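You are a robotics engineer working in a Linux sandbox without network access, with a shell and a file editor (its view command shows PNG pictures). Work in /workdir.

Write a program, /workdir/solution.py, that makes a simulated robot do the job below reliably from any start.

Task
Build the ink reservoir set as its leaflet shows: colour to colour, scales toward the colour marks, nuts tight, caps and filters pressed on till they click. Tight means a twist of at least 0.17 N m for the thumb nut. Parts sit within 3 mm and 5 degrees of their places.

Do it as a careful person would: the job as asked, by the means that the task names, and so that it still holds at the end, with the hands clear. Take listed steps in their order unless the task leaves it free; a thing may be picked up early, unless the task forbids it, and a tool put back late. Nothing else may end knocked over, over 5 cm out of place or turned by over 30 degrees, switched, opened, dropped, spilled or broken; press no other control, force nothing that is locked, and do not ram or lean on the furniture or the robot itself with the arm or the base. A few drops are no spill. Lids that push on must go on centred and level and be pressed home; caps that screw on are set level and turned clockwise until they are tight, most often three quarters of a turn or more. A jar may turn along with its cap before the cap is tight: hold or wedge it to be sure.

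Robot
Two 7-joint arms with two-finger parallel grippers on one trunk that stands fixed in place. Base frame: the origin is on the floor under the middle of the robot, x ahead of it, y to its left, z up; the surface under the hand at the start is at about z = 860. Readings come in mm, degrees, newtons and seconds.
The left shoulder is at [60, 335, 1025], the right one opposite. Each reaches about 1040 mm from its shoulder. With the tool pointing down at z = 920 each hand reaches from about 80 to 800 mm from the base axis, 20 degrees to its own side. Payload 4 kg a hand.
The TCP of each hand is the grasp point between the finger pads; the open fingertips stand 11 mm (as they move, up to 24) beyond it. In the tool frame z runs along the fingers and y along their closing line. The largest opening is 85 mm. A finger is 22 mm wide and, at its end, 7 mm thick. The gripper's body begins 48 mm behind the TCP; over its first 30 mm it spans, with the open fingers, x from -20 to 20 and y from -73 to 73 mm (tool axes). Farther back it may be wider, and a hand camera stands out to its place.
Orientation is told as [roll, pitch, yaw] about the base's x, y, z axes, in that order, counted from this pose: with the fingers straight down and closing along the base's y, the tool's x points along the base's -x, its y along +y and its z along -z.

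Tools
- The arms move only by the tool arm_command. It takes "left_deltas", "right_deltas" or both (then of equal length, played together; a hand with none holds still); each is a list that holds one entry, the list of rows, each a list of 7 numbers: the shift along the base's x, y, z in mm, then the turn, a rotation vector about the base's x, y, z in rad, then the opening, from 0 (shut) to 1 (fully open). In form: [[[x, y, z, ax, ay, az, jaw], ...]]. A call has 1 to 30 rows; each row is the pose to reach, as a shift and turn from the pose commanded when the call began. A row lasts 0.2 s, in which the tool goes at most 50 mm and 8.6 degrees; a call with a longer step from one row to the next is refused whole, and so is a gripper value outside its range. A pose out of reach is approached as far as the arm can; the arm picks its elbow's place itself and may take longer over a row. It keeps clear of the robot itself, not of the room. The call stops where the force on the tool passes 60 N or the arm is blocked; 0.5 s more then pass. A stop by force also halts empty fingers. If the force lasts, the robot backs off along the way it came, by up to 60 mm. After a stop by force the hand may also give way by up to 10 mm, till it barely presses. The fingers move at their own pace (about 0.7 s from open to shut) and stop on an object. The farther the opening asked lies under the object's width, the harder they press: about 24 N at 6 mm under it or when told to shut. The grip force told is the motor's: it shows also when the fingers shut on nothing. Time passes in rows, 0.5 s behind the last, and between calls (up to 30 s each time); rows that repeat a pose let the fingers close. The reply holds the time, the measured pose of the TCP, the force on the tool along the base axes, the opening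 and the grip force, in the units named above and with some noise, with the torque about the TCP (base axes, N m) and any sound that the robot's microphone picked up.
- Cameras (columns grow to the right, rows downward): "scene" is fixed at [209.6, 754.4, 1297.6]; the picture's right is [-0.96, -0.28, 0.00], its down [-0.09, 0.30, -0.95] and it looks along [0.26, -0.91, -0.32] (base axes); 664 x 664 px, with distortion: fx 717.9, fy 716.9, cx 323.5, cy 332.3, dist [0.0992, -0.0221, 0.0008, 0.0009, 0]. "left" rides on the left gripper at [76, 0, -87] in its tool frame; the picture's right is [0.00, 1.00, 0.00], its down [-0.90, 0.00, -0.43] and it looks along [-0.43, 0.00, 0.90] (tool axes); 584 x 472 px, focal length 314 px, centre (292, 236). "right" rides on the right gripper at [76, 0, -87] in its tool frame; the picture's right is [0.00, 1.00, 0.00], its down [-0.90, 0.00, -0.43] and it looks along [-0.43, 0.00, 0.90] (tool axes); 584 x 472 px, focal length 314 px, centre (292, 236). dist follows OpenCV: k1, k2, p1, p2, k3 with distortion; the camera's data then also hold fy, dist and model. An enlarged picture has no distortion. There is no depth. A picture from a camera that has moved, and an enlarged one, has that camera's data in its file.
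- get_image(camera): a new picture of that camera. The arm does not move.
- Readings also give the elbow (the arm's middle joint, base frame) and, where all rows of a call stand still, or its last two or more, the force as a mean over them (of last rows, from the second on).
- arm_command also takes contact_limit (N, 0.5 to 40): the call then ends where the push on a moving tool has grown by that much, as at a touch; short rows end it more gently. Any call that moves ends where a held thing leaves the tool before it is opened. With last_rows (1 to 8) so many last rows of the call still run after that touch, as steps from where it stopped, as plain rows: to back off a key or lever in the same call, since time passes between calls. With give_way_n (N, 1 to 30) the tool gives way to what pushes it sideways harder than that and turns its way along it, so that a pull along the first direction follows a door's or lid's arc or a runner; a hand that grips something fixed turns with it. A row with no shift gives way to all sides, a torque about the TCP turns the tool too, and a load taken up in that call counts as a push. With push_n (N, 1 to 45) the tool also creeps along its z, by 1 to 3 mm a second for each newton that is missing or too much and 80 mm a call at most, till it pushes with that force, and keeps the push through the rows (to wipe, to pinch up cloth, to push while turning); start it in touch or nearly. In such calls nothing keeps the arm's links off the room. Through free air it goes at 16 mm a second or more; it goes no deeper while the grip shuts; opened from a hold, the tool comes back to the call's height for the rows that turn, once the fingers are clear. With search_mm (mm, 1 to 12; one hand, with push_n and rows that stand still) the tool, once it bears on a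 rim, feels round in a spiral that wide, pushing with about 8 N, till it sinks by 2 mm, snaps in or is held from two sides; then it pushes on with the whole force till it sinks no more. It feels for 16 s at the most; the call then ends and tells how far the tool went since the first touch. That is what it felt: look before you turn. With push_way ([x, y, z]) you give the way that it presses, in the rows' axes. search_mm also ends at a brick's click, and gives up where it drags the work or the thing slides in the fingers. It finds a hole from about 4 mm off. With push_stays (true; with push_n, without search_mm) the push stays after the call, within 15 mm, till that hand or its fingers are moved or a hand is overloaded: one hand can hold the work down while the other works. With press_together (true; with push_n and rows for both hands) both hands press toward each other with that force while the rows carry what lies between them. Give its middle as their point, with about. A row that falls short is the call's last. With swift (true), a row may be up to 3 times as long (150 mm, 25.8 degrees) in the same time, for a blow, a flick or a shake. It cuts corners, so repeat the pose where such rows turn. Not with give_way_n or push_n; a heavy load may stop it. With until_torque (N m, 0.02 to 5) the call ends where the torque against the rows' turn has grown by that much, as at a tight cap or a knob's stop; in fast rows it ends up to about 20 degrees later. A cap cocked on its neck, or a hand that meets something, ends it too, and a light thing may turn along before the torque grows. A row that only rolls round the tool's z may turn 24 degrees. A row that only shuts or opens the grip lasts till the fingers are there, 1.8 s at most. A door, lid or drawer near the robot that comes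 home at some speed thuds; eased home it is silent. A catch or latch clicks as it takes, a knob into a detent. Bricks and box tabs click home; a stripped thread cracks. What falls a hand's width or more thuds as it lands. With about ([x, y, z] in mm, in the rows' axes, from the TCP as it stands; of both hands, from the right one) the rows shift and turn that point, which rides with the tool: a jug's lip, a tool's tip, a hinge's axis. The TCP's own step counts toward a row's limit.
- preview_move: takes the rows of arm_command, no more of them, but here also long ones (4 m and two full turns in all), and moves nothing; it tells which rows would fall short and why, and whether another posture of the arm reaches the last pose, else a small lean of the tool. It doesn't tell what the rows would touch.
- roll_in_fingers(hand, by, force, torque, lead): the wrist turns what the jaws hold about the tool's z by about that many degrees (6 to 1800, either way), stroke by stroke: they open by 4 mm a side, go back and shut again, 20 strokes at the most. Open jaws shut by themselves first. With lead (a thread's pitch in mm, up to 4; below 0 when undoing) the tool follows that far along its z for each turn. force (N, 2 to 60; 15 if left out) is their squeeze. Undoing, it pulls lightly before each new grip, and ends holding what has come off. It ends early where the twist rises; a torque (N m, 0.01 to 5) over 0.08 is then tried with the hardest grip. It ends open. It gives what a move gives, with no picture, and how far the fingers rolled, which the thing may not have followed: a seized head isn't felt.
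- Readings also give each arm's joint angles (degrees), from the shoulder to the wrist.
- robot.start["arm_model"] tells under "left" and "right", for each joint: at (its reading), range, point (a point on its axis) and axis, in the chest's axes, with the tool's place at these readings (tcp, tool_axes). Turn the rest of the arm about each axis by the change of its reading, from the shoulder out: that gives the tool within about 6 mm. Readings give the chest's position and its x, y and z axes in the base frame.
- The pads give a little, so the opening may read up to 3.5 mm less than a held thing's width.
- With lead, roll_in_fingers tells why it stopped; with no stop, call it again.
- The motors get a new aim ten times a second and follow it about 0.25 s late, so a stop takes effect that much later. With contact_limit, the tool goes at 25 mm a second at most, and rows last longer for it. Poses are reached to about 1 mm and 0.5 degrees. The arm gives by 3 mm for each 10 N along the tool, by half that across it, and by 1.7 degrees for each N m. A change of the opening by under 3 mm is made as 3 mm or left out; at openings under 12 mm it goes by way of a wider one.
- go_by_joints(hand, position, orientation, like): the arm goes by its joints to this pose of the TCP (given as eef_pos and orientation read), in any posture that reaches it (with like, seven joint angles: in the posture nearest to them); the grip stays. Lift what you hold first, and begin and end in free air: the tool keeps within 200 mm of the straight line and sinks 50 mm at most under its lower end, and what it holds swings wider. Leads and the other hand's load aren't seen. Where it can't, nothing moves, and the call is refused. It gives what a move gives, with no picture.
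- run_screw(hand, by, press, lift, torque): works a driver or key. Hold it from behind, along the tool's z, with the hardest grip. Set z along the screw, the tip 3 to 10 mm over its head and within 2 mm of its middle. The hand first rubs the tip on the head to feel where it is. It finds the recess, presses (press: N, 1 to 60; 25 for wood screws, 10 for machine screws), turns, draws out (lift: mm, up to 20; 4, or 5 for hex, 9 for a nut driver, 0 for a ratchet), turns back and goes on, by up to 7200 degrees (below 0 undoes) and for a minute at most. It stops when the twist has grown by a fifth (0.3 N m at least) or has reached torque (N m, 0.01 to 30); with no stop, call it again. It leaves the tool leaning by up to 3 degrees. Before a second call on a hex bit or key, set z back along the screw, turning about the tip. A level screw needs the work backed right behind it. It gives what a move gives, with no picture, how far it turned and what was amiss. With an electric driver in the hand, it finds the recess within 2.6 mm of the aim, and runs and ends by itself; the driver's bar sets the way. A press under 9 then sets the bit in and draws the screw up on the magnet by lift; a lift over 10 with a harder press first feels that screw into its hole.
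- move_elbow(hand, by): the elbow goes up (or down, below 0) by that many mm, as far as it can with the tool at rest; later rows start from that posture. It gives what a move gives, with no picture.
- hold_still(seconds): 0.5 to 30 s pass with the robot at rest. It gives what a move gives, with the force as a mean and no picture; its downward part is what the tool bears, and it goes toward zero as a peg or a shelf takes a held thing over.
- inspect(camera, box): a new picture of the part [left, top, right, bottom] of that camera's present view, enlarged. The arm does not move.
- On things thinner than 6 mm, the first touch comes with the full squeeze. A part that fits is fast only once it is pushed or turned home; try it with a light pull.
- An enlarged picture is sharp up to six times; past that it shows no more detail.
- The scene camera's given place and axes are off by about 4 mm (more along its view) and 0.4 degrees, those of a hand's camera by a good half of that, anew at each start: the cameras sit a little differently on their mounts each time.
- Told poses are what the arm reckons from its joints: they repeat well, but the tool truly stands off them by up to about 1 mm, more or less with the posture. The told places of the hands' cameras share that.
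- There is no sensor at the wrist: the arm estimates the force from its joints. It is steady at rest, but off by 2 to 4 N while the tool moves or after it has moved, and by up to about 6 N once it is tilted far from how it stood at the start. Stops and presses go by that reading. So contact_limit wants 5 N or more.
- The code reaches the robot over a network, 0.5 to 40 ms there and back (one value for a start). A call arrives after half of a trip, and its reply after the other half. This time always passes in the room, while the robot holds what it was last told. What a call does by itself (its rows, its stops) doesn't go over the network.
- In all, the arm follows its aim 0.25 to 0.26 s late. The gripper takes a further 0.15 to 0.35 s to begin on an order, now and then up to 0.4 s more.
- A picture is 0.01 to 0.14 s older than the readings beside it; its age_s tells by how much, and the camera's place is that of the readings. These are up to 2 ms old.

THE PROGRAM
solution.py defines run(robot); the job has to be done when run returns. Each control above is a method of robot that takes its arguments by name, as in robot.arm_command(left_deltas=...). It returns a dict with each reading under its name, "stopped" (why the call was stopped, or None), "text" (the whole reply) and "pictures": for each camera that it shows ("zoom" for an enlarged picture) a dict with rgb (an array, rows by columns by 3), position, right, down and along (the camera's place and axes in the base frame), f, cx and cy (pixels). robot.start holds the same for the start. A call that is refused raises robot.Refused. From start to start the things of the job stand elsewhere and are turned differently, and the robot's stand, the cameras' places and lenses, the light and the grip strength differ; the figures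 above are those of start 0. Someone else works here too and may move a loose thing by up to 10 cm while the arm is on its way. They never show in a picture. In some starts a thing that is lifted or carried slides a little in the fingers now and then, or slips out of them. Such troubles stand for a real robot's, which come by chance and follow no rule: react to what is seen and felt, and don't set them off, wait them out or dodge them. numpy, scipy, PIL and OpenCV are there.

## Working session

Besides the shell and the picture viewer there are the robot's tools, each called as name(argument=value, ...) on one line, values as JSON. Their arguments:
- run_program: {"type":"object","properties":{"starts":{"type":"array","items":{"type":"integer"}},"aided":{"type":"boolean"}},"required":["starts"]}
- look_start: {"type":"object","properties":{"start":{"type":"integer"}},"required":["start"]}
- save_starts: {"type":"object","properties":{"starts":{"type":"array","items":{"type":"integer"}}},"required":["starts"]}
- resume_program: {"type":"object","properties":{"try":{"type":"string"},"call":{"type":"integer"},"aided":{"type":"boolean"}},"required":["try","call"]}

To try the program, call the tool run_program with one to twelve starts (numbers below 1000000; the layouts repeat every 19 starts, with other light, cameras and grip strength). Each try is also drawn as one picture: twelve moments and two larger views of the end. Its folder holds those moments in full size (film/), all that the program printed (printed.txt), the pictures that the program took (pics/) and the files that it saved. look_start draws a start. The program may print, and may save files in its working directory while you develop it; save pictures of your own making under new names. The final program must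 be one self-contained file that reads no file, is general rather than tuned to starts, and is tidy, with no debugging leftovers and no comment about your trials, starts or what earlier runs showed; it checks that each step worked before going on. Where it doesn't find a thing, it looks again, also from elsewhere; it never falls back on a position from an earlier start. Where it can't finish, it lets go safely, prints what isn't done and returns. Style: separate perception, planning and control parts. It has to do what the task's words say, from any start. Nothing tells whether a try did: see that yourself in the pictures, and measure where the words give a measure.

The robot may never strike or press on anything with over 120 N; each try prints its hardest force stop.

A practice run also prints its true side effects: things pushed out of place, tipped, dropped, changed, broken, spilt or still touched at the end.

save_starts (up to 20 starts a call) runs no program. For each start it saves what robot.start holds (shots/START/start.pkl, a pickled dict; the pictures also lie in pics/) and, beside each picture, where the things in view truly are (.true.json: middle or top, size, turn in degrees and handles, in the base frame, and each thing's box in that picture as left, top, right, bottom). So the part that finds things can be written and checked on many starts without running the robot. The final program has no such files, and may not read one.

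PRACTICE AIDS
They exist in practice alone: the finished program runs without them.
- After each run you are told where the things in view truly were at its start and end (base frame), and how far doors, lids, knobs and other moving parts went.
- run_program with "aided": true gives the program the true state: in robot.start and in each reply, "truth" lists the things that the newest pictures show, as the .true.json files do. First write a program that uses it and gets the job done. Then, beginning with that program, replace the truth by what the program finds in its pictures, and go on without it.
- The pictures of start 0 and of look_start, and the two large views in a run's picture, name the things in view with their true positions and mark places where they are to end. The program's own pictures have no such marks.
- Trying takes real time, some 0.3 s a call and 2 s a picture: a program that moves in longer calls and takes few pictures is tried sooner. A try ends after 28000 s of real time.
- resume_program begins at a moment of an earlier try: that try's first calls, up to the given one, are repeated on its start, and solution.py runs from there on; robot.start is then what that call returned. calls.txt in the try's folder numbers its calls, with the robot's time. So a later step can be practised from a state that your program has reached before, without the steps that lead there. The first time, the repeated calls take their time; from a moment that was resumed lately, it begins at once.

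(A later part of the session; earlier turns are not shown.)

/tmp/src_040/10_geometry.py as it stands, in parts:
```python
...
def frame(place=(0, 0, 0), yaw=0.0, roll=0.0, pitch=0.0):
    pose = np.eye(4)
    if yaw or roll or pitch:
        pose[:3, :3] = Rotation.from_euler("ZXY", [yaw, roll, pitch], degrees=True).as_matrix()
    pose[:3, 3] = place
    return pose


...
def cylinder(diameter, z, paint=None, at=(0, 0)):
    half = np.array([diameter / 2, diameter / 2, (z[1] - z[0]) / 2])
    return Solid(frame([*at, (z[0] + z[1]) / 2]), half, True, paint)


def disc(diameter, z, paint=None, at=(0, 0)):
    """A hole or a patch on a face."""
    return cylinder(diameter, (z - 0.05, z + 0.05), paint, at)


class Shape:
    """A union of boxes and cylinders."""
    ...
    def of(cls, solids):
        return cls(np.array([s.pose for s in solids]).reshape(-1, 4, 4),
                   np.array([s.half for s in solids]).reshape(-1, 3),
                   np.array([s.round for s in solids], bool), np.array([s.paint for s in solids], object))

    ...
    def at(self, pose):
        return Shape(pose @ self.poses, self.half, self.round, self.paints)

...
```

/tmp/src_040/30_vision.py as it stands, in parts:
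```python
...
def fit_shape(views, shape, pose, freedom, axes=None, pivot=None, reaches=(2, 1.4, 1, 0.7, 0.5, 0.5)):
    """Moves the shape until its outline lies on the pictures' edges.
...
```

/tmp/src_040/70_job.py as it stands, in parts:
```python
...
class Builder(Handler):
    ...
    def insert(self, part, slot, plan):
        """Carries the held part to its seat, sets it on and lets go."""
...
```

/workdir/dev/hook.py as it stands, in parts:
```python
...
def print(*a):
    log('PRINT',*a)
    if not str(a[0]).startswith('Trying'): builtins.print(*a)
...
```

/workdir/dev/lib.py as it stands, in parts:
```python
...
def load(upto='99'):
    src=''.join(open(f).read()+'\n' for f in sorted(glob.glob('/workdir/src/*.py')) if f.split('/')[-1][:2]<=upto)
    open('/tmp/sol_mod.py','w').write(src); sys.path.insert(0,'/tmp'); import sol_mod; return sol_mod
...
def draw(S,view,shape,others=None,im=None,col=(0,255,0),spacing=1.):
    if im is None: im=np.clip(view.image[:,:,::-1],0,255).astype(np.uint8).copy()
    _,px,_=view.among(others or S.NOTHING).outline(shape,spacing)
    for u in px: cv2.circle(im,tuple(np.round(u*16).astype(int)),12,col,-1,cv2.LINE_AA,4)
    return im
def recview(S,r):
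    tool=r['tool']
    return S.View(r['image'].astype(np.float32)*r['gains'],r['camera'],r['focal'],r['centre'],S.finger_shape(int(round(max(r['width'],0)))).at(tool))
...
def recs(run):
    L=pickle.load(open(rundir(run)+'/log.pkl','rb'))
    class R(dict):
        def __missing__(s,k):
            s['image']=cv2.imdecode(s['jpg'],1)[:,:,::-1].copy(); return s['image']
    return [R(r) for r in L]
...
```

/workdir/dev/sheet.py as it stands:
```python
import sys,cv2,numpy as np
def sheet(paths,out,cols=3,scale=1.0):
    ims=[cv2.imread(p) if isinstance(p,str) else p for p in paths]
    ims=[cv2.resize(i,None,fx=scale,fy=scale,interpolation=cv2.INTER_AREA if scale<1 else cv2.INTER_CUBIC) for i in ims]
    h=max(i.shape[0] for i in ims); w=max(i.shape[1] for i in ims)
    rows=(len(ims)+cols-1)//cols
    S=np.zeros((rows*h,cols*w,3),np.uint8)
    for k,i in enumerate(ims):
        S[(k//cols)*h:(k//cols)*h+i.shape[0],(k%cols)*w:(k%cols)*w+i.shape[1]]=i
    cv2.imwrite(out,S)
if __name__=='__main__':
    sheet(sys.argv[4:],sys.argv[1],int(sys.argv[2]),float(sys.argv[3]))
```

View /tmp/a.png

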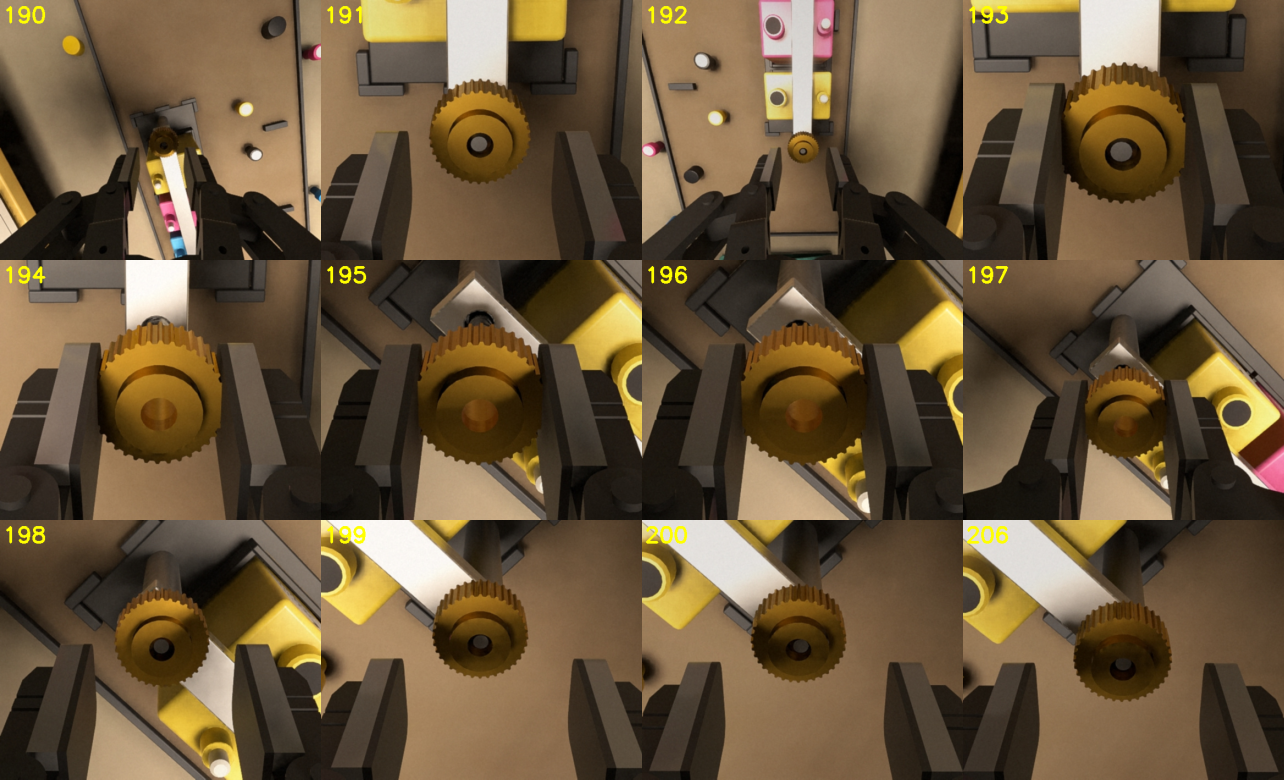

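```bash
cd /workdir; sed -n 1,192p src/20_kit.py; python3 dev/v.py 40.66 4 0.55 168 171 174 175 177 178 180 181 185 187 188 189; cat runs/040_start66/calls.txt | sed -n '676,682p;726,732p' | cut -c1-400
```

```text
# ======================================================================================
# The set's parts and the robot's hand
# ======================================================================================

INKS = ("black", "blue", "pink", "yellow")

# The carrier's frame lies on the floor of its bays, in their middle, with the colour marks
# toward -x. A part's frame lies in the middle of its foot, with z up.
BAYS = (75.0, 25.0, -25.0, -75.0)
POSTS = ((4.0, 116.0), (4.0, -116.0))
SHOULDER, BAR_TOP, STUD_TIP = 72.0, 80.0, 92.0
THREAD, PITCH = 6.0, 1.0
NECK, VENT = (-16.5, 0.0), (20.0, 0.0)
CAP_SEAT, FILTER_SEAT = 72.0, 81.0
TRAY_FLOOR, TABLE_TOP = -5.0, -11.0
TRAY_X, TRAY_Y = (-183.0, 67.0), (-310.0, 310.0)
BAR_RESTS_X, BAR_RESTS_TOP = -143.0, 3.0
TABLE_HEIGHT = 860.0


@lru_cache(None)
def carrier_shape():
    solids = [box((-40, 40), (-129.6, 129.6), (TRAY_FLOOR, 0), "black")]
    for y in BAYS:
        solids.append(cylinder(8, (0, 8), None, (0, y)))
        for side in (-1, 1):
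            solids.append(box(side * np.array([29.1, 31.3]), (y - 23.3, y + 23.3), (0, 15.7), "black"))
            solids.append(box((-29.1, 29.1), y + side * np.array([21.1, 23.3]), (0, 15.7), "black"))
    for post in POSTS:
        solids += [cylinder(13.8, (0, SHOULDER), None, post), cylinder(6, (SHOULDER, STUD_TIP - 0.6), None, post)]
    return Shape.of(solids)


@lru_cache(None)
def marks_shape():
    return Shape.of([box((-32.5, -31), (y - 20, y + 20), (0, 15.7)) for y in BAYS])


@lru_cache(None)
def fixture_shape():
    """The tray's rim, the bar's rests and the carrier's stops, in the carrier's frame."""
    rim = (TABLE_TOP, TABLE_TOP + 10)
    solids = []
    for side, x, y in zip((-1, 1), TRAY_X, TRAY_Y):
        solids += [box((x, x - 4 * side), TRAY_Y, rim), box(TRAY_X, (y, y - 4 * side), rim),
                   box(BAR_RESTS_X + np.array([-15, 15]), side * np.array([66, 74]), (TRAY_FLOOR, BAR_RESTS_TOP)),
                   box((-45, 45), side * np.array([130.5, 135]), (TRAY_FLOOR, 2))]
        solids += [box((x, x * 1.11), side * np.array([116, 131]), (TRAY_FLOOR, 2)) for x in (-40.5, 40.5)]
    return Shape.of(solids)


@lru_cache(None)
def ground_shape():
    return Shape.of([box((-400, 400), (-900, 900), (TABLE_TOP - 100, TABLE_TOP)),
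                     box(TRAY_X, TRAY_Y, (TABLE_TOP - 50, TRAY_FLOOR))])


@lru_cache(None)
def shelf_shape():
    """The shelf behind the tray and the leaflets that lean on it, in the carrier's frame."""
    leaflets = Shape.of([box((0, 100), (-900, 900), (0, 300))]).at(frame((168, 0, 88), pitch=22))
    return Shape.of([box((165, 400), (-900, 900), (62.5, 92))]) + leaflets


@lru_cache(None)
def keep_out_shape():
    """Room left to the shelf and to whatever lies beside the tray."""
    beside = [box((-260, 200), side * np.array([350, 700]), (TABLE_TOP, TABLE_TOP + 50)) for side in (-1, 1)]
    return Shape.of(beside) + shelf_shape()


def build_seal(paint):
    return [cylinder(18, (0, 9.9), paint), disc(8.9, 9.9), disc(8.9, 0)]


def build_reservoir(paint):
    return [box((-27.6, 27.6), (-19.6, 19.6), (0.4, 71.4), paint), box((-27.9, -27.6), (-15.7, 15.7), (19.5, 68)),
            cylinder(16.3, (71.4, 79.6), paint, NECK), disc(13.2, 79.6, "black", NECK),
            cylinder(10, (71.4, 81), paint, VENT), cylinder(6.2, (81, 87.5), "pale", VENT)]


def build_bar(paint):
    holes = [disc(7.8, z, None, (0, y)) for _, y in POSTS for z in (0, 8)]
    return [box((-7.9, 7.9), (-125.5, 125.5), (0, 8), paint)] + holes


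def build_nut(paint):
    return [cylinder(24.6, (0, 13.9), paint), disc(6.4, 13.9), disc(6.4, 0)]


def build_cap(paint):
    return [cylinder(20.9, (0, 13.8), paint), disc(16.5, 0)]


def build_filter(paint):
    return [cylinder(17.8, (11.2, 19.3), paint), cylinder(12.4, (0, 11.2), paint),
            disc(13.2, 19.9, "pale"), disc(6, 0)]


@dataclass(frozen=True)
class Kind:
    """A kind of part: its build, how the fingers take it and how it goes home."""
    name: str
    build: object
    size: tuple
    band: tuple             # the stretch of its axis that the pads may hold
    covers: tuple           # how much of that stretch they may cover, best first
    entry: float            # how far above its seat it first meets its counterpart
    push: float             # newtons that take it home
    round: bool = True
    reversible: bool = False
    clicks: bool = False
    squeeze: float = 0.0    # the opening asked of the fingers that hold it
    give: float = 1.8       # by how much the opening may change while it is held
    crisp: float = 1.0      # the share of its edges that show well


SEAL = Kind("port seal", build_seal, (18, 18, 10), (0, 10), (7.8, 6.8, 5.8, 4.8), 16, 12, reversible=True,
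            squeeze=13.0, give=4.5)
RESERVOIR = Kind("reservoir", build_reservoir, (56, 40, 72), (0, 72), (36, 28, 20), 16, 10, False, crisp=0.78)
BAR = Kind("strap bar", build_bar, (16, 252, 8), (0, 8), (6.5, 5.5, 4.5, 3.5), 20, 10, False, reversible=True)
NUT = Kind("thumb nut", build_nut, (24, 24, 14), (0, 14), (11, 9, 7.5, 6), 6, 6, reversible=True, crisp=0.85)
CAP = Kind("filler cap", build_cap, (21, 21, 14), (0, 14), (10.5, 9, 7.5, 6), 8, 17, clicks=True)
FILTER = Kind("vent filter", build_filter, (18, 18, 20), (11, 20), (12, 9, 7, 5.5), 7, 17, clicks=True)

STAGES = ((SEAL, INKS), (RESERVOIR, INKS), (BAR, (0,)), (NUT, (0, 1)), (CAP, INKS), (FILTER, INKS))


@lru_cache(None)
def part_shape(kind, paint):
    return Shape.of(kind.build(paint))


@dataclass(eq=False)
class Part:
    kind: Kind
    paint: str
    pose: object = None     # None while it is held or not found
    grip: object = None     # how it is held
    slot: object = None     # where it has been fitted
    fast: bool = False      # pressed or screwed home
    views: tuple = ()       # the latest pictures of it where it lies now

    @property
    def shape(self):
        return part_shape(self.kind, self.paint)

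    @property
    def middle(self):
        return moved(self.pose, UP * self.kind.size[2] / 2)

    @property
    def fitted(self):
        return self.slot is not None

    def forget(self):
        self.pose, self.grip, self.slot, self.fast, self.views = None, None, None, False, ()

    def __str__(self):
        return f"{self.paint} {self.kind.name}" if self.paint in INKS else self.kind.name


FIRM_PUSH = 30.0
TIGHT_TWIST = 0.22
STROKE_OPENING = 38
FULL_OPENING = 85.0
CAMERA_MOUNT = np.array([[0, -0.9026, -0.4305, 75.7], [1, 0, 0, 0], [0, -0.4305, 0.9026, -87], [0, 0, 0, 1]])
CAMERA_FOCAL, CAMERA_SIZE = 314.0, np.array([584, 472])


def fingertip(opening):
    """How far the fingertips stand beyond the tool's centre point."""
    return float(np.interp(opening, [21, 30, 42, 56, 70, 85], [24.3, 23.7, 22.3, 20.2, 16.4, 11]))


@lru_cache(None)
def finger_shape(opening):
    """The fingers in the tool's frame, for a whole number of millimetres of opening."""
    tip, solids = fingertip(opening), []
    for side in (-1, 1):
        for half_width, outward, z in ((11, (0, 7), (tip - 38, tip)), (7.5, (7, 13.5), (tip - 38, tip - 5)),
                                       (14, (3, 22), (tip - 50, tip - 34)), (20, (0, 33), (-64, tip - 44))):
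            solids.append(box((-half_width, half_width), side * (opening / 2 + np.array(outward)), z))
    return Shape.of(solids)


@lru_cache(None)
def wrist_shape():
    return Shape.of([box((-20, 20), (-73, 73), (-100, -52)), cylinder(78, (-150, -84)), cylinder(94, (-360, -140)),
                     box((66, 102), (-14, 14), (-118, -82)), box((30, 80), (-8, 8), (-135, -100)),
                     box((-54, -30), (-20, 20), (-123, -82)), box((30, 84), (-48, 48), (-172, -133))])

676 1157.5 s arm_command
677 1158.5 s arm_command
678 1160.4 s arm_command
679 1161.3 s arm_command
680 1162.7 s arm_command
681 1164.2 s arm_command
682 1166.0 s arm_command
726 1222.3 s arm_command
727 1223.2 s arm_command
728 1224.1 s arm_command
729 1225.1 s arm_command
730 1226.4 s arm_command
731 1227.5 s arm_command
732 1229.2 s arm_command
```

View /tmp/a.png

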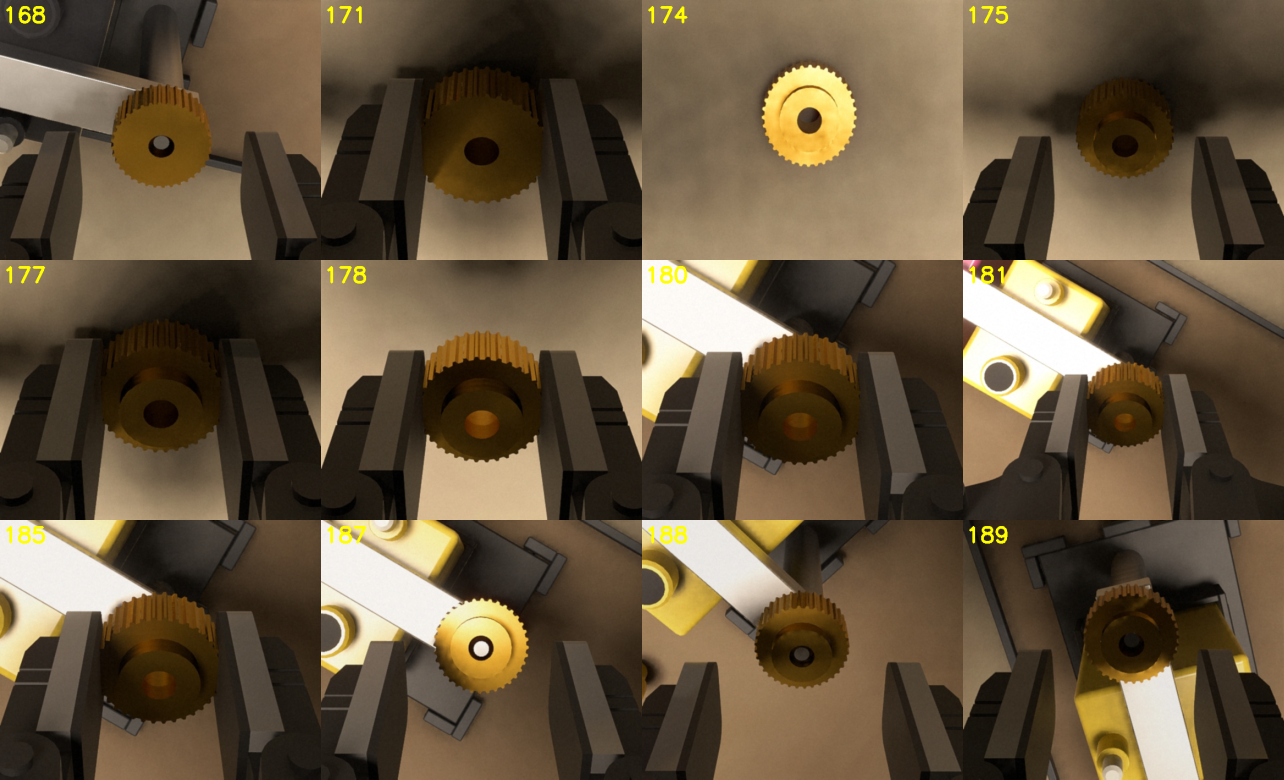

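```bash
cd /workdir; cat src/40_planning.py
```

```text
# ======================================================================================
# Planning: reach, clearance, routes and grips
# ======================================================================================

SIDES = {"left": 1, "right": -1}
SHOULDERS = {side: np.array([60.0, 335 * sign, 1025]) for side, sign in SIDES.items()}
DOWN = np.diag([-1.0, 1, -1, 1])
UPPER_ARM, FOREARM, WRIST_TO_TOOL = 421.0, 314.0, 310.0
FAR = 60.0


def tool_pose(place, yaw, tilt=0.0, roll=0.0):
    """Fingers down, turned by `yaw`; a positive tilt leans them toward the camera's side."""
    return frame(place, yaw, roll, tilt) @ DOWN


Posture = namedtuple("Posture", "spare yaw")


def posture(side, pose):
    """How much reach the arm has to spare at this pose, and the tool's yaw as the wrist winds it."""
    sign, along = SIDES[side], pose[:3, 2]
    wrist = pose[:3, 3] - WRIST_TO_TOOL * along
    stretch = wrist - SHOULDERS[side]
    length = np.linalg.norm(stretch)
    way = stretch / length
    ahead = min((length ** 2 + UPPER_ARM ** 2 - FOREARM ** 2) / (2 * length), UPPER_ARM)
    elbow = ahead * way + np.sqrt(UPPER_ARM ** 2 - ahead ** 2) * unit(UP - way * way[2])
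    forearm = stretch - elbow
    bend = angle_between(forearm, along)
    hinge = np.cross(forearm, along)
    wound = np.degrees(np.arctan2(-hinge @ pose[:3, 0], hinge @ pose[:3, 1])) % 360
    spare = min(727 - length, length - 280, wrist[0] - 200, elbow[:2] @ unit(stretch[:2]) - 25,
                2 * min(bend - 14, 112 - bend, wound - 12, 348 - wound))
    expected = heading(stretch) + wound - (0 if sign > 0 else 360)
    return Posture(spare, expected + wrapped(heading(pose[:3, 1]) - 90 - expected))


def coordinates(side, pose):
    """A pose as place, yaw, tilt and roll, in which straight lines are routes that the wrist can follow."""
    _, roll, tilt = Rotation.from_matrix((pose @ DOWN)[:3, :3]).as_euler("ZXY", degrees=True)
    return np.array([*pose[:3, 3], posture(side, pose).yaw, tilt, roll])


def pose_at(point):
    return tool_pose(point[:3], *point[3:])


Cloud = namedtuple("Cloud", "points centre radius padding")


def cloud(shape, spacing, padding=0.0):
    points = np.unique(shape.skin(spacing, ends=True)[0].round(2), axis=0)
    centre = (points.min(0) + points.max(0)) / 2
    return Cloud(points, centre, np.linalg.norm(points - centre, axis=1).max(), padding)


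@lru_cache(None)
def hand_clouds(opening):
    fingers = finger_shape(opening)
    return (cloud(fingers[[0, 1]], 3.5), cloud(fingers[[4, 5]], 3.5), cloud(fingers[[2, 3, 6, 7]], 8, 2),
            cloud(wrist_shape()[[0, 1, 3, 4, 5, 6]], 12, 5), cloud(wrist_shape()[[2]], 25, 12))


def clearance(clouds, pose, obstacles, enough=FAR):
    least = enough
    for points, centre, radius, padding in clouds:
        close = obstacles.near(moved(pose, centre), radius + padding + least)
        if len(close.half):
            least = min(least, close.distance(moved(pose, points)).min() - padding)
    return least


class Router:
    """Finds ways for one hand, with what it holds, from a start. Both ends are left and reached along straight exits."""

    def __init__(self, side, start, clouds, scenery):
        self.side, self.clouds, self.scenery = side, clouds, scenery
        self.start = coordinates(side, start)
        self.least_spare = min(posture(side, start).spare - 1, -4)

    def _free(self, start, end, obstacles, margin):
        way = end - start
        turn = np.abs(way[3:]).sum()
        for share in np.linspace(0.05, 1, int(np.linalg.norm(way[:3]) / 40 + turn / 10) + 2):
            if posture(self.side, pose_at(start + way * share)).spare < self.least_spare:
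                return False
        sweep = np.linalg.norm(way[:3]) + 130 * np.radians(turn) + 1e-6
        share = 0.0
        while True:
            room = clearance(self.clouds, pose_at(start + way * min(share, 1)), obstacles)
            if room < margin or share >= 1:
                return room >= margin
            share += max(room - margin, 4) / sweep

    def _exits(self, point, obstacles, margin):
        """Points from which the hand may travel: straight above this one, or else on a slant from it."""
        start, things, found = pose_at(point), self.scenery.things, []
        least = min(clearance(self.clouds, start, things, 2) - 1.5, 0.3)
        inward = unit((SHOULDERS[self.side] - point[:3]) * [1, 1, 0])
        for way in (UP, -start[:3, 2], unit(inward + 2 * UP), unit(UP - inward / 2), unit(inward + UP / 2)):
            for length in range(0, 200, 8):
                pose = shifted(start, way * length)
                if length and (posture(self.side, pose).spare < self.least_spare
                               or clearance(self.clouds, pose, things, 1) < least):
                    break
                if (not found or length - found[-1] > 30) and clearance(self.clouds, pose, obstacles) >= margin + 1:
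                    found.append(length)
            if found:
                break
        return [point + np.r_[way * length, 0, 0, 0] for length in found[:4]]

    def _scatter(self, first, last):
        """Points over these two with the wrist drawn toward the shoulder, then some all about the way between."""
        for end, rise, angle in product((first, last), (50, 90, 130), (8, 18)):
            axis = unit(np.cross(UP, SHOULDERS[self.side] - end[:3]))
            yield coordinates(self.side, nudge(np.r_[end[:3] + UP * rise, angle * axis]) @ tool_pose(0, *end[3:]))
        random = np.random.default_rng(0)
        for share in random.choice([0, 0, 0.3, 0.5, 0.7, 1, 1], 200):
            offset = random.normal(0, (120, 120, 70, 0, 12, 0)) * random.uniform(0.2, 1)
            point = first + (last - first) * share + np.r_[offset[:2], abs(offset[2]), offset[3:]]
            point[4:] *= random.choice([1, 1, 0.5, 0])
            yield point

    def _byways(self, first, last, obstacles, margin):
        """Free points by which the hand may get from the one to the other."""
        for point in self._scatter(first, last):
            pose = pose_at(point)
            if posture(self.side, pose).spare > 2 and clearance(self.clouds, pose, obstacles, margin + 4) > margin + 3:
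                yield point

    def _chain(self, goal, firsts, lasts, byways, obstacles, margin):
        """The shortest free chain of points to the goal, or None. Its links are tested only as they are needed."""
        points = np.array([self.start, goal, *firsts, *lasts, *byways])
        lengths = 30 + np.linalg.norm((points[:, None] - points) * [1, 1, 1, 0.3, 2, 2], axis=-1)
        tested = np.zeros(lengths.shape, bool)
        tested[0, 2:][:len(firsts)] = tested[2 + len(firsts):, 1][:len(lasts)] = True
        lengths[:2][~tested[:2]] = lengths[:, :2][~tested[:, :2]] = np.inf
        for _ in range(150):
            before, path = dijkstra(lengths, indices=0, return_predecessors=True)[1], [1]
            while path[0] > 0:
                path.insert(0, before[path[0]])
            if path[0] < 0:
                break
            for a, b in zip(path, path[1:]):
                if not (tested[a, b] or self._free(points[a], points[b], obstacles, margin)):
                    lengths[a, b] = np.inf
                    break
                tested[a, b] = True
            else:
                return points[path]
        return None

    def route(self, goal, stay_high=False):
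        """The waypoints to the goal, or None."""
        goal = coordinates(self.side, goal)
        levels = [(self.scenery.blanket, 12)] if stay_high else []
        for blanket, margin in levels + [(self.scenery.low_blanket, 14), (self.scenery.low_blanket, 5)]:
            obstacles = self.scenery.things + self.scenery.ground + blanket
            firsts, lasts = self._exits(self.start, obstacles, margin), self._exits(goal, obstacles, margin)
            for count in (0, 60) if firsts and lasts else ():
                byways = islice(self._byways(firsts[0], lasts[0], obstacles, margin), count)
                path = self._chain(goal, firsts, lasts, byways, obstacles, margin)
                if path is not None:
                    return [end for begin, end in zip(path, path[1:]) if np.abs(end - begin).max() > 0.5] or [goal]
        return None


def viewpoints(side, point, scenery, yaws=None, distance=260.0, avoid=()):
    """Tool poses from which the hand's camera sees the point, best first; `avoid` lists eyes used before."""
    obstacles = scenery.things + scenery.blanket
    yaws = SIDES[side] * np.arange(-15, 300, 30) if yaws is None else yaws
    options = []
    for yaw, tilt, (right, down), farther in product(
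            yaws, (-20, -10, 0, 12, 25, 38), ((0, -0.25), (-0.4, -0.25), (0.4, -0.25), (0, -0.5), (0, 0.05)), (0, 50)):
        pose = tool_pose((0, 0, 0), yaw, tilt)
        camera = pose @ CAMERA_MOUNT
        ray = camera[:3, :3] @ unit(np.array([right, down, 1]))
        eye = point - ray * (distance + farther)
        pose = shifted(pose, eye - camera[:3, 3])
        if posture(side, pose).spare > 15:
            repeated = sum(max(45 - angle_between(eye - point, used - point), 0) for used in avoid)
            cost = abs(angle_between(-ray, UP) - 20) + 25 * np.hypot(right, down + 0.25) + farther / 6 + repeated
            options.append((cost + 0.1 * abs(tilt), pose, eye))
    for _, pose, eye in sorted(options, key=lambda option: option[0]):
        if (clearance(hand_clouds(85), pose, obstacles, 15) >= 14
                and not scenery.things.hides((point + 22 * unit(eye - point))[None], eye)[0]):
            yield pose


class Grip(namedtuple("Grip", "side held width slack endwise rough", defaults=(0.0, False, False))):
    """A hold on a part: its pose in the tool's frame, its width, and how much of the usual margins is given up.

    To an `endwise` grip the hand comes along its fingers, not from above. In a `rough` one the part may turn.
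    """

    @property
    def coming(self):
        """The opening with which the fingers come to the part."""
        return int(self.width + (11 if self.width > 30 else 9) - 2 * self.slack)

    @property
    def leaving(self):
        return int(self.width + 8 - 1.6 * self.slack)


Transfer = namedtuple("Transfer", "cost grip pick place")


def hover_height(kind):
    return kind.entry + 9


def stance_cost(side, pose, widths, way_out, scenery, slack=0.0):
    """What it costs to stand at this pose with these openings and to leave by this shift; None if it can't be."""
    spare = min(posture(side, pose).spare, posture(side, shifted(pose, way_out)).spare)
    if spare < 3 - 3 * slack:
        return None
    narrow, wide = hand_clouds(int(min(widths))), hand_clouds(int(max(widths)))
    if clearance(narrow, pose, scenery.ground, 3) < 1.7 - slack:
        return None
    room, lengths = 7.0, np.arange(8, np.linalg.norm(way_out) + 8, 8)
    for clouds, length in [(wide, 0), (narrow, 0)] + [(wide, length) for length in lengths]:
        room = clearance(clouds, shifted(pose, unit(way_out) * length), scenery.things, room)
        if room < 1.2 - slack:
            return None
    return 12 * max(1 / (room + slack) - 1 / 7, 0) + 0.08 * max(25 - spare, 0)


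def view_cost(pose, target, things):
    """A charge on poses from which the camera sees little of the surroundings of `target`."""
    eye = moved(pose, CAMERA_MOUNT[:3, 3])
    points = target + _circle(8, 0) * 8
    return 3 * things.hides(points + 3 * unit(eye - points), eye).mean()


def grip_styles(part):
    """The ways to take the part as (cost, tilt against its axis, shift along the pad, cover), best first."""
    kind, leaning = part.kind, lean(part.pose)
    if leaning < 40:
        tilts = {0: 0.2, 10: 0, 18: 1, -10: 1.2, 26: 2.5, -18: 2.8, 35: 5, 45: 8, 50: 10, 56: 12, 64: 14}
    else:
        costs = {135: 0, 125: 1, 145: 1, 180: 6} if leaning > 135 else {45: 0, 35: 1, 55: 1, 90: 6}
        tilts = {sign * tilt: cost for tilt, cost in costs.items() for sign in (-1, 1)}
    shifts = (0,) if kind is RESERVOIR else (0, -3, 3, -6, 6)
    return sorted((cost + 0.1 * shift ** 2 + 12 * (1 - cover / kind.covers[0]) ** 1.5, tilt, shift, cover)
                  for (tilt, cost), shift, cover in product(tilts.items(), shifts, kind.covers))


def grip_spins(part):
    """The turns about the part's axis at which the fingers may close on it, with its width there."""
    kind = part.kind
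    if not kind.round:
        return [(spin, width) for spin, width in zip((0, 90, 180, 270), kind.size[1::-1] * 2) if width < 70]
    if 40 <= lean(part.pose) <= 135:
        level = heading(part.pose[2, :3])
        return [(level, kind.size[0]), (level + 180, kind.size[0])]
    return [(spin - heading(part.pose[:3, 0]), kind.size[0]) for spin in range(0, 360, 15)]


def grip_frame(kind, spin, tilt, shift, cover, width):
    """The tool's pose in the part's frame."""
    crossing = kind.band[1] - cover if abs(tilt) < 90 else kind.band[0] + cover
    beyond = 0.28 * min(kind.size[:2]) if abs(tilt) == 90 else 0
    return tool_pose(UP * crossing, spin, tilt) @ frame((-shift, 0, beyond - fingertip(width)))


def best_place(part, grip, places, scenery, slack=0.0):
    """The cheapest (cost, tool pose) among the places for a part held so, or None."""
    rise, options = UP * hover_height(part.kind), []
    for extra, pose in places(grip):
        cost = stance_cost(grip.side, pose, (grip.width, grip.leaving), rise, scenery, grip.slack + slack)
        if cost is not None:
            target = moved(pose @ grip.held, UP * part.kind.entry)
            options.append((cost + extra + view_cost(shifted(pose, rise), target, scenery.things), pose))
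    return min(options, key=lambda option: option[0], default=None)


def clearing(part, grip, pose):
    """The shift that takes the hand from its grip at this pose to where the fingertips are well clear of the part."""
    way = -pose[:3, 2] if grip.endwise else UP
    tips = moved(pose, [(x, 0, fingertip(grip.width)) for x in (-11, 11)])
    corners = np.concatenate(part.shape.at(part.pose).corners())
    return way * ((corners @ way).max() + 10 - (tips @ way).min())


def pick_cost(part, grip, pick, scenery, slack=0.0):
    if angle_between(pick[:3, 2], -UP) > 66 or abs(pick[2, 1]) > 0.4:
        return None
    way_out = clearing(part, grip, pick)
    cost = stance_cost(grip.side, pick, (grip.width, grip.coming), way_out, scenery, grip.slack + slack)
    if cost is None:
        return None
    top = moved(part.pose, UP * part.kind.size[2])
    return cost + view_cost(shifted(pick, way_out), top, scenery.things)


def picks(part, side, style, scenery, slack=0.0):
    """The ways for this hand to take the part in this style, as (cost, grip, tool pose)."""
    for spin, width in grip_spins(part):
        taken = grip_frame(part.kind, spin, *style, width)
        held, pick = inverse(frame(yaw=-spin * part.kind.round) @ taken), part.pose @ taken
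        for endwise in (False, True) if angle_between(pick[:3, 2], -UP) > 30 else (False,):
            grip = Grip(side, held, width, slack, endwise)
            cost = pick_cost(part, grip, pick, scenery)
            if cost is not None:
                yield cost + endwise, grip, pick
                break


def is_handy(part, scenery):
    """Whether there is an easy grip on the part."""
    return any(style_cost + cost < 9 for style_cost, *style in grip_styles(part) if style_cost < 5
               for side in SIDES for cost, _, _ in picks(part, side, style, scenery))


def transfers(part, places, scenery, preferred_side, slack):
    """Ways to take the part and set it at one of the places, cheapest first.

    `places(grip)` gives (extra cost, tool pose) for a part held so.
    """
    waiting = []
    for style_cost, *style in grip_styles(part):
        waiting.sort(key=lambda transfer: transfer.cost)
        while waiting and waiting[0].cost <= style_cost + 1.5:
            yield waiting.pop(0)
        for side in SIDES:
            found, place = [], None
            for cost, grip, pick in picks(part, side, style, scenery, slack):
                if place is None or not part.kind.round:
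                    place = best_place(part, grip, places, scenery)
                if place:
                    winding = abs(posture(side, pick).yaw - posture(side, place[1]).yaw)
                    cost += style_cost + place[0] + winding / 300 + 0.5 * (side != preferred_side)
                    found.append(Transfer(cost, grip, pick, place[1]))
                elif part.kind.round:
                    break
            waiting += sorted(found, key=lambda transfer: transfer.cost)[:3]
    yield from sorted(waiting, key=lambda transfer: transfer.cost)


def rough_transfers(part, places, scenery, preferred_side, slack):
    """Like `transfers`, for a small part in a corner: the fingers close on it from above however it is turned."""
    corners, options = np.concatenate(part.shape.at(part.pose).corners()), []
    for side, yaw, tilt, shift, depth in product(SIDES, range(0, 360, 15), (0, 7, -7, 18, -18), (0, -6, 6), (4, 1)):
        over_middle = tool_pose(part.middle - UP * depth, yaw, tilt)
        across = moved(inverse(over_middle), corners)[:, 1]
        width = np.ptp(across)
        pick = over_middle @ frame((shift, across.min() + width / 2, -fingertip(width)))
        grip = Grip(side, inverse(pick) @ part.pose, width, slack, rough=True)
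        cost = pick_cost(part, grip, pick, scenery)
        if cost is not None:
            cost += width / 2 + abs(tilt) / 10 + abs(shift) / 4 - depth + 0.5 * (side != preferred_side)
            options.append((cost, grip, pick))
    for cost, grip, pick in sorted(options, key=lambda option: option[0]):
        place = best_place(part, grip, places, scenery)
        if place:
            yield Transfer(cost + place[0], grip, pick, place[1])


def displacement(kind, before, after):
    """The motion from one pose of a part to another, leaving out any turn of it that makes no difference."""
    if kind.round or kind.reversible:
        turns = np.arange(0, 360, 1 if kind.round else 180)
        local = before[:3, :3].T @ after[:3, :3]
        best = -np.degrees(np.arctan2(local[1, 0] - local[0, 1], local[0, 0] + local[1, 1]))
        after = after @ frame(yaw=turns[np.argmin(np.abs(wrapped(turns - best)))])
    return after @ inverse(before)


def difference(kind, before, after):
    """How far any point of a part lies from where it lay."""
    corners = moved(before, np.array(list(product((-0.5, 0.5), (-0.5, 0.5), (0, 1)))) * kind.size)
    return np.linalg.norm(moved(displacement(kind, before, after), corners) - corners, axis=1).max()


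def seat_places(kind, seat):
    """The tool poses that put a held part on its seat."""
    spins = range(0, 360, 15) if kind.round else (0, 180) if kind.reversible else (0,)
    return lambda grip: [(0.0, seat @ frame(yaw=spin) @ inverse(grip.held)) for spin in spins]


def can_be_righted(pose):
    """Whether some arm could take a part that lies so at the slant needed to turn it up."""
    way = heading(pose[:3, 2]) if lean(pose) < 135 else 90
    grips = [tool_pose(pose[:3, 3] + 40 * UP, way + back, tilt) for back, tilt in ((0, -45), (180, 45))]
    return any(posture(side, grip).spare > 15 for side in SIDES for grip in grips)


def resting_turn(grip):
    """How a held part is turned when it is set down: as near to upright as the grip allows."""
    if grip.rough:
        return DOWN @ grip.held
    turns = [nudge(np.r_[0, 0, 0, angle * np.round(grip.held[1, :3])]) for angle in (0, 90, -90, 180)]
    return next((turn for turn in turns if angle_between((turn @ inverse(grip.held))[:3, 2], -UP) < 68), turns[-1])


def resting_places(part, spots, scenery):
    """The tool poses that set a held part down at one of the spots."""
    def places(grip):
        turned = resting_turn(grip)
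        corners = np.concatenate(part.shape.at(turned).corners())
        foot = np.r_[corners[:, :2].mean(0), corners[:, 2].min()]
        for (rank, spot), spin in product(enumerate(spots), range(0, 360, 30)):
            resting = spot @ frame(yaw=spin) @ frame(-foot) @ turned
            pose = resting @ inverse(grip.held)
            gap = max(1.8 - clearance(hand_clouds(int(grip.width)), pose, scenery.ground, 2), 0)
            roomy = scenery.things.distance(moved(resting, part.shape.skin(10, ends=True)[0])).min() > 12
            if gap < 12 and roomy and (lean(resting) < 40 or can_be_righted(resting)):
                unturned = abs(wrapped(spin)) / 45 if part.kind is BAR else 0
                yield 0.5 * rank + gap + unturned, shifted(pose, UP * gap)
    return places


def pressing_grips(kind):
    """Grips of no width, which put the shut fingertips on the middle of a part's top."""
    for side, tilt in product(SIDES, (0, 10, -10, 20, -20)):
        on_top = tool_pose(UP * kind.size[2], 0, tilt) @ frame((-11 * np.sign(tilt), 0, -fingertip(0)))
        yield abs(tilt) / 3, Grip(side, inverse(on_top), 0)


class Stroke(namedtuple("Stroke", "side held spin arc")):
    """A way to turn a nut: the grip, the turn that it starts at and the arc that it covers."""

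    def start(self, nut):
        return frame(nut.pose[:3, 3], self.spin) @ inverse(self.held)


def screw_strokes(home, scenery, preferred_side):
    """The strokes for a nut that ends at this pose, best first."""
    width, options = NUT.size[0], []
    for side, (tilt, cost) in product(SIDES, {0: 0, 10: 2, -10: 2.5, 18: 4, -18: 4.5, 25: 7}.items()):
        held = inverse(grip_frame(NUT, 0, tilt, 0, 11 - 11 * np.tan(np.radians(abs(tilt))), width))
        run = []
        for spin in range(-345, 360, 15):
            pose = frame(home[:3, 3], spin) @ inverse(held)
            arm = posture(side, pose)
            fits = (abs(arm.yaw - spin) < 90 and arm.spare > 10
                    and stance_cost(side, pose, (width, STROKE_OPENING), UP * (THREAD + 16), scenery) is not None)
            run = (run + [(spin, arm.spare)])[-12:] if fits else []
            if len(run) > 3:
                arc = run[-1][0] - run[0][0]
                cramped = 0.05 * max(40 - min(spare for _, spare in run), 0)
                options.append((cost + 300 / arc + cramped + 0.3 * (side != preferred_side), Stroke(side, held, spin, arc)))
    return [stroke for _, stroke in sorted(options, key=lambda option: option[0])]
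```

```bash
cd /workdir; cat dev/lib.py; cat dev/v.py; cat src/30_vision.py
```

```text
import glob,pickle,sys,numpy as np,cv2
sys.path.insert(0,'/workdir/dev')
from sheet import sheet
def load(upto='99'):
    src=''.join(open(f).read()+'\n' for f in sorted(glob.glob('/workdir/src/*.py')) if f.split('/')[-1][:2]<=upto)
    open('/tmp/sol_mod.py','w').write(src); sys.path.insert(0,'/tmp'); import sol_mod; return sol_mod
def mkview(S,p,mount=np.eye(4),hand=None):
    cam=np.eye(4); cam[:3,:3]=S.Rotation.from_matrix(np.stack([p['right'],p['down'],p['along']],1)).as_matrix(); cam[:3,3]=p['position']
    return S.View(cv2.GaussianBlur(p['rgb'].astype(np.float32),(0,0),0.7),cam@mount,p['f'],(p['cx']-.5,p['cy']-.5),hand or S.NOTHING)
def draw(S,view,shape,others=None,im=None,col=(0,255,0),spacing=1.):
    if im is None: im=np.clip(view.image[:,:,::-1],0,255).astype(np.uint8).copy()
    _,px,_=view.among(others or S.NOTHING).outline(shape,spacing)
    for u in px: cv2.circle(im,tuple(np.round(u*16).astype(int)),12,col,-1,cv2.LINE_AA,4)
    return im
def recview(S,r):
    tool=r['tool']
    return S.View(r['image'].astype(np.float32)*r['gains'],r['camera'],r['focal'],r['centre'],S.finger_shape(int(round(max(r['width'],0)))).at(tool))
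def show(L,idx,cols=4,scale=.5,out='/tmp/a.png'):
    ims=[]
    for i in idx:
        im=L[i]['image'][:,:,::-1].copy(); cv2.putText(im,str(i),(5,40),0,1.3,(0,255,0),3); ims.append(im)
    sheet(ims,out,cols,scale)
def rundir(run):
    a=str(run).split('.')+['0']; return '/workdir/runs/%03d_start%s'%(int(a[0]),a[1])
def recs(run):
    L=pickle.load(open(rundir(run)+'/log.pkl','rb'))
    class R(dict):
        def __missing__(s,k):
            s['image']=cv2.imdecode(s['jpg'],1)[:,:,::-1].copy(); return s['image']
    return [R(r) for r in L]
def recworld(S,r):
    W=S.World(r['carrier']); W.tray=r['tray']; W.bays=r['bays']
    for p,(pose,grip,slot,fast) in zip(W.parts,r['parts']): p.pose,p.grip,p.slot,p.fast=pose,grip and S.Grip(*grip),slot,fast
    return W
def mkbuilder(S,W):
    class A: pass
    B=S.Builder.__new__(S.Builder); B.world=W; B.arms={}; B.attempts=S.Counter(); B.last_seen={}
    for s in S.SIDES:
        a=A(); a.side=s; a.pose=S.tool_pose((360,470*S.SIDES[s],1100),100*S.SIDES[s]); B.arms[s]=a; B.arm=a
    return B
# v.py run cols scale [o] idx...   (o: overlay the world model)
import sys; sys.path.insert(0,'/workdir/dev')
from lib import *
L=recs(sys.argv[1]); a=sys.argv[4:]; over='o' in a; ims=[]
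if over: S=load('40')
for i in [int(x) for x in a if x!='o']:
    r=L[i]; im=r['image'][:,:,::-1].copy()
    if over:
        W=recworld(S,r); v=recview(S,r); sh=W.things()
        for p in W.parts:
            if p.grip: sh=sh+p.shape.at(r['tool']@p.grip.held)
        draw(S,v,sh,im=im,spacing=2.)
    cv2.putText(im,str(i),(5,40),0,1.3,(0,255,255),3); ims.append(im)
sheet(ims,'/tmp/a.png',int(sys.argv[2]),float(sys.argv[3]))
# ======================================================================================
# Perception: pictures, and shapes fitted to them
# ======================================================================================

class View:
    """A picture with its camera (x to the right, y down, z along the view) and what may hide things in it."""

    def __init__(self, image, camera, focal, centre, hand=NOTHING, others=NOTHING):
        self.image, self.camera, self.focal, self.centre = image, camera, focal, np.asarray(centre, float)
        self.hand, self.others = hand, others
        self.eye = camera[:3, 3]
        self.size = np.array(image.shape[1::-1])

    def among(self, others):
        return View(self.image, self.camera, self.focal, self.centre, self.hand, others)

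    def local(self, points):
        return (np.asarray(points, float) - self.eye) @ self.camera[:3, :3]

    def project(self, points):
        local = self.local(points)
        return local[..., :2] / np.maximum(local[..., 2:], 1.0) * self.focal + self.centre

    def scale(self, points):
        """Pixels to the millimetre at these points."""
        return self.focal / np.maximum(self.local(points)[..., 2], 1.0)

    def contains(self, points, border=2):
        pixels = self.project(points)
        return ((pixels >= border) & (pixels < self.size - 1 - border)).all(-1)

    def on_level(self, pixel, z):
        """The point at height z that shows at this pixel."""
        ray = self.camera[:3, :3] @ [*((np.asarray(pixel) - self.centre) / self.focal), 1]
        return self.eye + ray * (z - self.eye[2]) / min(ray[2], -0.05)

    def sample(self, pixels):
        flat = np.asarray(pixels, np.float32).reshape(len(pixels), -1, 2)
        values = cv2.remap(self.image, flat, None, cv2.INTER_LINEAR, borderMode=cv2.BORDER_REPLICATE)
        return values.reshape(*np.shape(pixels)[:-1], 3)

    def reduced(self, point, grain):
        """The same view with pixels no finer than `grain` millimetres at the point."""
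        factor = min(1 / (grain * self.scale(point)), 1.0)
        image = cv2.resize(self.image, None, fx=factor, fy=factor, interpolation=cv2.INTER_AREA)
        centre = (self.centre + 0.5) * factor - 0.5
        return View(image, self.camera, self.focal * factor, centre, self.hand, self.others)

    def shows(self, points, shape=NOTHING):
        """Which of these points on the shape are hidden neither by itself nor by anything else."""
        start = points + 0.7 * unit(self.eye - points)
        seen = self.contains(points) & ~self.hand.hides(start, self.eye, 1.0)
        seen[seen] &= ~(shape + self.others).hides(start[seen], self.eye, -0.15)
        return seen

    def outline(self, shape, spacing):
        """The shape's visible edge points, their pixels and the edges' normals in the picture."""
        points, tangents = shape.outline(self.eye, spacing)
        seen = self.shows(points, shape)
        points, tangents = points[seen], tangents[seen]
        pixels = self.project(points)
        return points, pixels, unit((self.project(points + tangents) - pixels)[:, ::-1] * [1, -1])

    def silhouette(self, shape, margin=0.0):
        mask = np.zeros(self.image.shape[:2], np.uint8)
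        for corners in shape.corners():
            if self.local(corners)[:, 2].min() > 5:
                hull = cv2.convexHull(np.round(self.project(corners)).astype(np.int32))
                cv2.fillConvexPoly(mask, hull, 1)
                cv2.polylines(mask, [hull], True, 1, max(int(2 * margin * self.scale(corners.mean(0))), 1))
        return mask > 0


Matches = namedtuple("Matches", "view points targets normals weights misses")


def match_edges(view, shape, reach, spacing):
    """Pairs the shape's outline with the strongest picture edges within `reach` millimetres."""
    points, pixels, normals = view.outline(shape, spacing)
    if len(points) == 0:
        return Matches(view, points, pixels, normals, np.zeros(0), np.zeros(0))
    scale = view.scale(points)
    reach = max(reach * np.median(scale), 2.0)
    offsets = np.arange(-np.ceil(reach) - 2, np.ceil(reach) + 2.5)
    line = pixels[:, None] + offsets[:, None] * normals[:, None]
    along = normals[:, None, ::-1] * [1, -1] * max(0.42 * np.median(scale), 0.6)
    profile = sum(view.sample(line + side * along) for side in range(-2, 3)) / 5
    slope = np.linalg.norm(profile[:, 2:] - profile[:, :-2], axis=-1)
    before, here, after = slope[:, :-2], slope[:, 1:-1], slope[:, 2:]
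    contrast = here / (profile[:, 2:-2].mean(-1) + 40)
    strength = contrast ** 2 / (contrast ** 2 + 0.08 ** 2) * ((here >= before) & (here > after))
    best = np.argmax(strength * contrast ** 0.25 * np.exp(-(offsets[2:-2] / reach) ** 2), 1)
    at = np.arange(len(best)), best
    offset = offsets[2:-2][best] + np.clip(
        (after[at] - before[at]) / np.maximum(4 * here[at] - 2 * before[at] - 2 * after[at], 1e-6), -0.5, 0.5)
    return Matches(view, points, pixels + offset[:, None] * normals, normals, strength[at], offset / scale)


Fit = namedtuple("Fit", "pose support matches")


def edge_spacing(shape):
    return max(shape.half.max() / 25, 1.0)


def fit_shape(views, shape, pose, freedom, axes=None, pivot=None, reaches=(2, 1.4, 1, 0.7, 0.5, 0.5)):
    """Moves the shape until its outline lies on the pictures' edges.

    `freedom` is how far it may be off: three shifts, and three turns about its point `pivot`, along
    `axes` (the base's if left out). The support is the share of the outline that found an edge.
    """
    axes = np.eye(3) if axes is None else axes
    pivot = shape.poses[0, :3, 3] if pivot is None else pivot
    freedom = np.asarray(freedom, float)
    spacing = edge_spacing(shape)
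    total = np.zeros(6)
    for reach in reaches:
        placed, centre = shape.at(pose), moved(pose, pivot)
        found = [match_edges(view, placed, reach, spacing) for view in views]
        slopes, misses, weights = [], [], []
        for match in found:
            view = match.view
            rays = (match.targets - view.centre) / view.focal
            across = np.c_[match.normals, -(match.normals * rays).sum(1)] @ view.camera[:3, :3].T
            slopes.append(np.c_[across @ axes, np.radians(np.cross(match.points - centre, across) @ axes)])
            misses.append(match.misses)
            weights.append(match.weights)
        slopes, misses, weights = np.concatenate(slopes) * freedom, np.concatenate(misses), np.concatenate(weights)
        if len(misses) < 8:
            return Fit(pose, 0.0, found)
        step = np.zeros(6)
        for _ in range(4):
            trust = weights / (1 + ((misses - slopes @ step) / (0.4 * reach)) ** 2) / 0.4 ** 2
            step = np.linalg.solve(slopes.T * trust @ slopes + np.eye(6), slopes.T * trust @ misses - total)
        total += step
        step = (step * freedom).reshape(2, 3) @ axes.T
        pose = frame(centre) @ nudge(step.ravel()) @ frame(-centre) @ pose
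    tolerance = 0.35 + 0.5 / np.mean([view.scale(centre) for view in views])
    return Fit(pose, float(np.mean(weights * np.exp(-(misses / tolerance) ** 2))), found)


def calibrate_mount(fits):
    """The camera's error on its mount, and the carrier's pose, from fits of the carrier in several views."""
    start = frame(np.median([fit.pose[:3, 3] for fit in fits], 0), heading(fits[0].pose[:3, 0]))
    on_table = abs(start[2, 3] + TABLE_TOP - TABLE_HEIGHT) < 8
    if on_table:
        start[2, 3] = TABLE_HEIGHT - TABLE_TOP
    spread = np.array([2.5, 2.5, 2.5, 0.3, 0.3, 0.3, 10, 10, 0.3 if on_table else 10, 0.01, 0.01, 3])

    def misses(guess):
        mount, pose = nudge(guess[:6] * spread[:6]), start @ nudge(guess[6:] * spread[6:])
        parts = [guess]
        for fit in fits:
            for view, points, targets, normals, weights, _ in fit.matches:
                local = moved(inverse(view.camera @ mount) @ pose @ inverse(fit.pose), points)
                seen = view.local(points)
                error = (local[:, :2] - seen[:, :2] / seen[:, 2:] * local[:, 2:]) * normals
                parts.append(error.sum(1) * np.sqrt(weights / max(weights.sum(), 20)) / 0.15)
        return np.concatenate(parts)

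    best = least_squares(misses, np.zeros(12)).x * spread
    return nudge(best[:6]), start @ nudge(best[6:])
```

```bash
cd /workdir; cat > dev/t_nut.py <<'E'
import sys; sys.path.insert(0,'dev')
from lib import *
S=load('40'); L=recs('40.66')
views=[recview(S,L[i]) for i in (174,175,177)]
res=[]
for d in (15,15.5,16,16.5,17):
  for h in (3,3.5,4,4.5,5,5.5,6):
   for D in (23.6,24.0,24.4):
    sh=S.Shape.of([S.cylinder(D,(h,13.9),'brass'),S.cylinder(d,(0,h),'brass'),S.disc(6.4,13.9),S.disc(6.4,0)])
    pose=S.frame((259.7,33.2,873.9),pitch=180)
    f=[S.fit_shape([v],sh,pose,(2,2,0,0,0,0)) for v in views]
    res.append((np.mean([x.support for x in f]),d,h,D,[round(x.support,2) for x in f],f,sh))
res.sort(key=lambda r:-r[0])
for r in res[:8]: print(r[:5],[x.pose[:3,3].round(1) for x in r[5]])
r=res[0]
ims=[draw(S,v,r[6].at(f.pose)) for v,f in zip(views,r[5])]
v=recview(S,L[171]); f=S.fit_shape([v],r[6],S.frame((304.7,42.1,860)),(2,2,0,0,0,0)); print(f.support); ims.append(draw(S,v,r[6].at(f.pose)))
sheet(ims,'/tmp/a.png',2,1)
E
python3 dev/t_nut.py
```

```text
(np.float64(0.7106541567282975), 16, 4, 24.4, [0.79, 0.64, 0.7]) [array([260.3,  33.2, 873.9]), array([259.5,  33.7, 873.9]), array([259.7,  33.7, 873.9])]
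(np.float64(0.7014620052311692), 16, 3.5, 24.4, [0.79, 0.63, 0.69]) [array([260.2,  33.2, 873.9]), array([259.5,  33.5, 873.9]), array([259.7,  33.5, 873.9])]
(np.float64(0.6622751368587273), 16, 4.5, 24.4, [0.78, 0.58, 0.62]) [array([260.3,  33.2, 873.9]), array([259.5,  33.8, 873.9]), array([259.7,  33.8, 873.9])]
(np.float64(0.6591693414386172), 16, 3, 24.4, [0.78, 0.58, 0.63]) [array([260.1,  33.2, 873.9]), array([259.6,  33.4, 873.9]), array([259.7,  33.5, 873.9])]
(np.float64(0.6502649924802956), 16.5, 3.5, 24.4, [0.73, 0.59, 0.63]) [array([260.2,  33.2, 873.9]), array([259.5,  33.5, 873.9]), array([259.6,  33.5, 873.9])]
(np.float64(0.6471192784835494), 16.5, 4, 24.4, [0.73, 0.58, 0.63]) [array([260.3,  33.2, 873.9]), array([259.5,  33.7, 873.9]), array([259.6,  33.8, 873.9])]
(np.float64(0.6428782136555399), 16, 3.5, 24.0, [0.7, 0.58, 0.65]) [array([260.2,  33.2, 873.9]), array([259.5,  33.6, 873.9]), array([259.7,  33.6, 873.9])]
(np.float64(0.6410648698568743), 15.5, 4, 24.4, [0.72, 0.57, 0.63]) [array([260.3,  33.2, 873.9]), array([259.5,  33.6, 873.9]), array([259.7,  33.6, 873.9])]
0.7497213782617074
```

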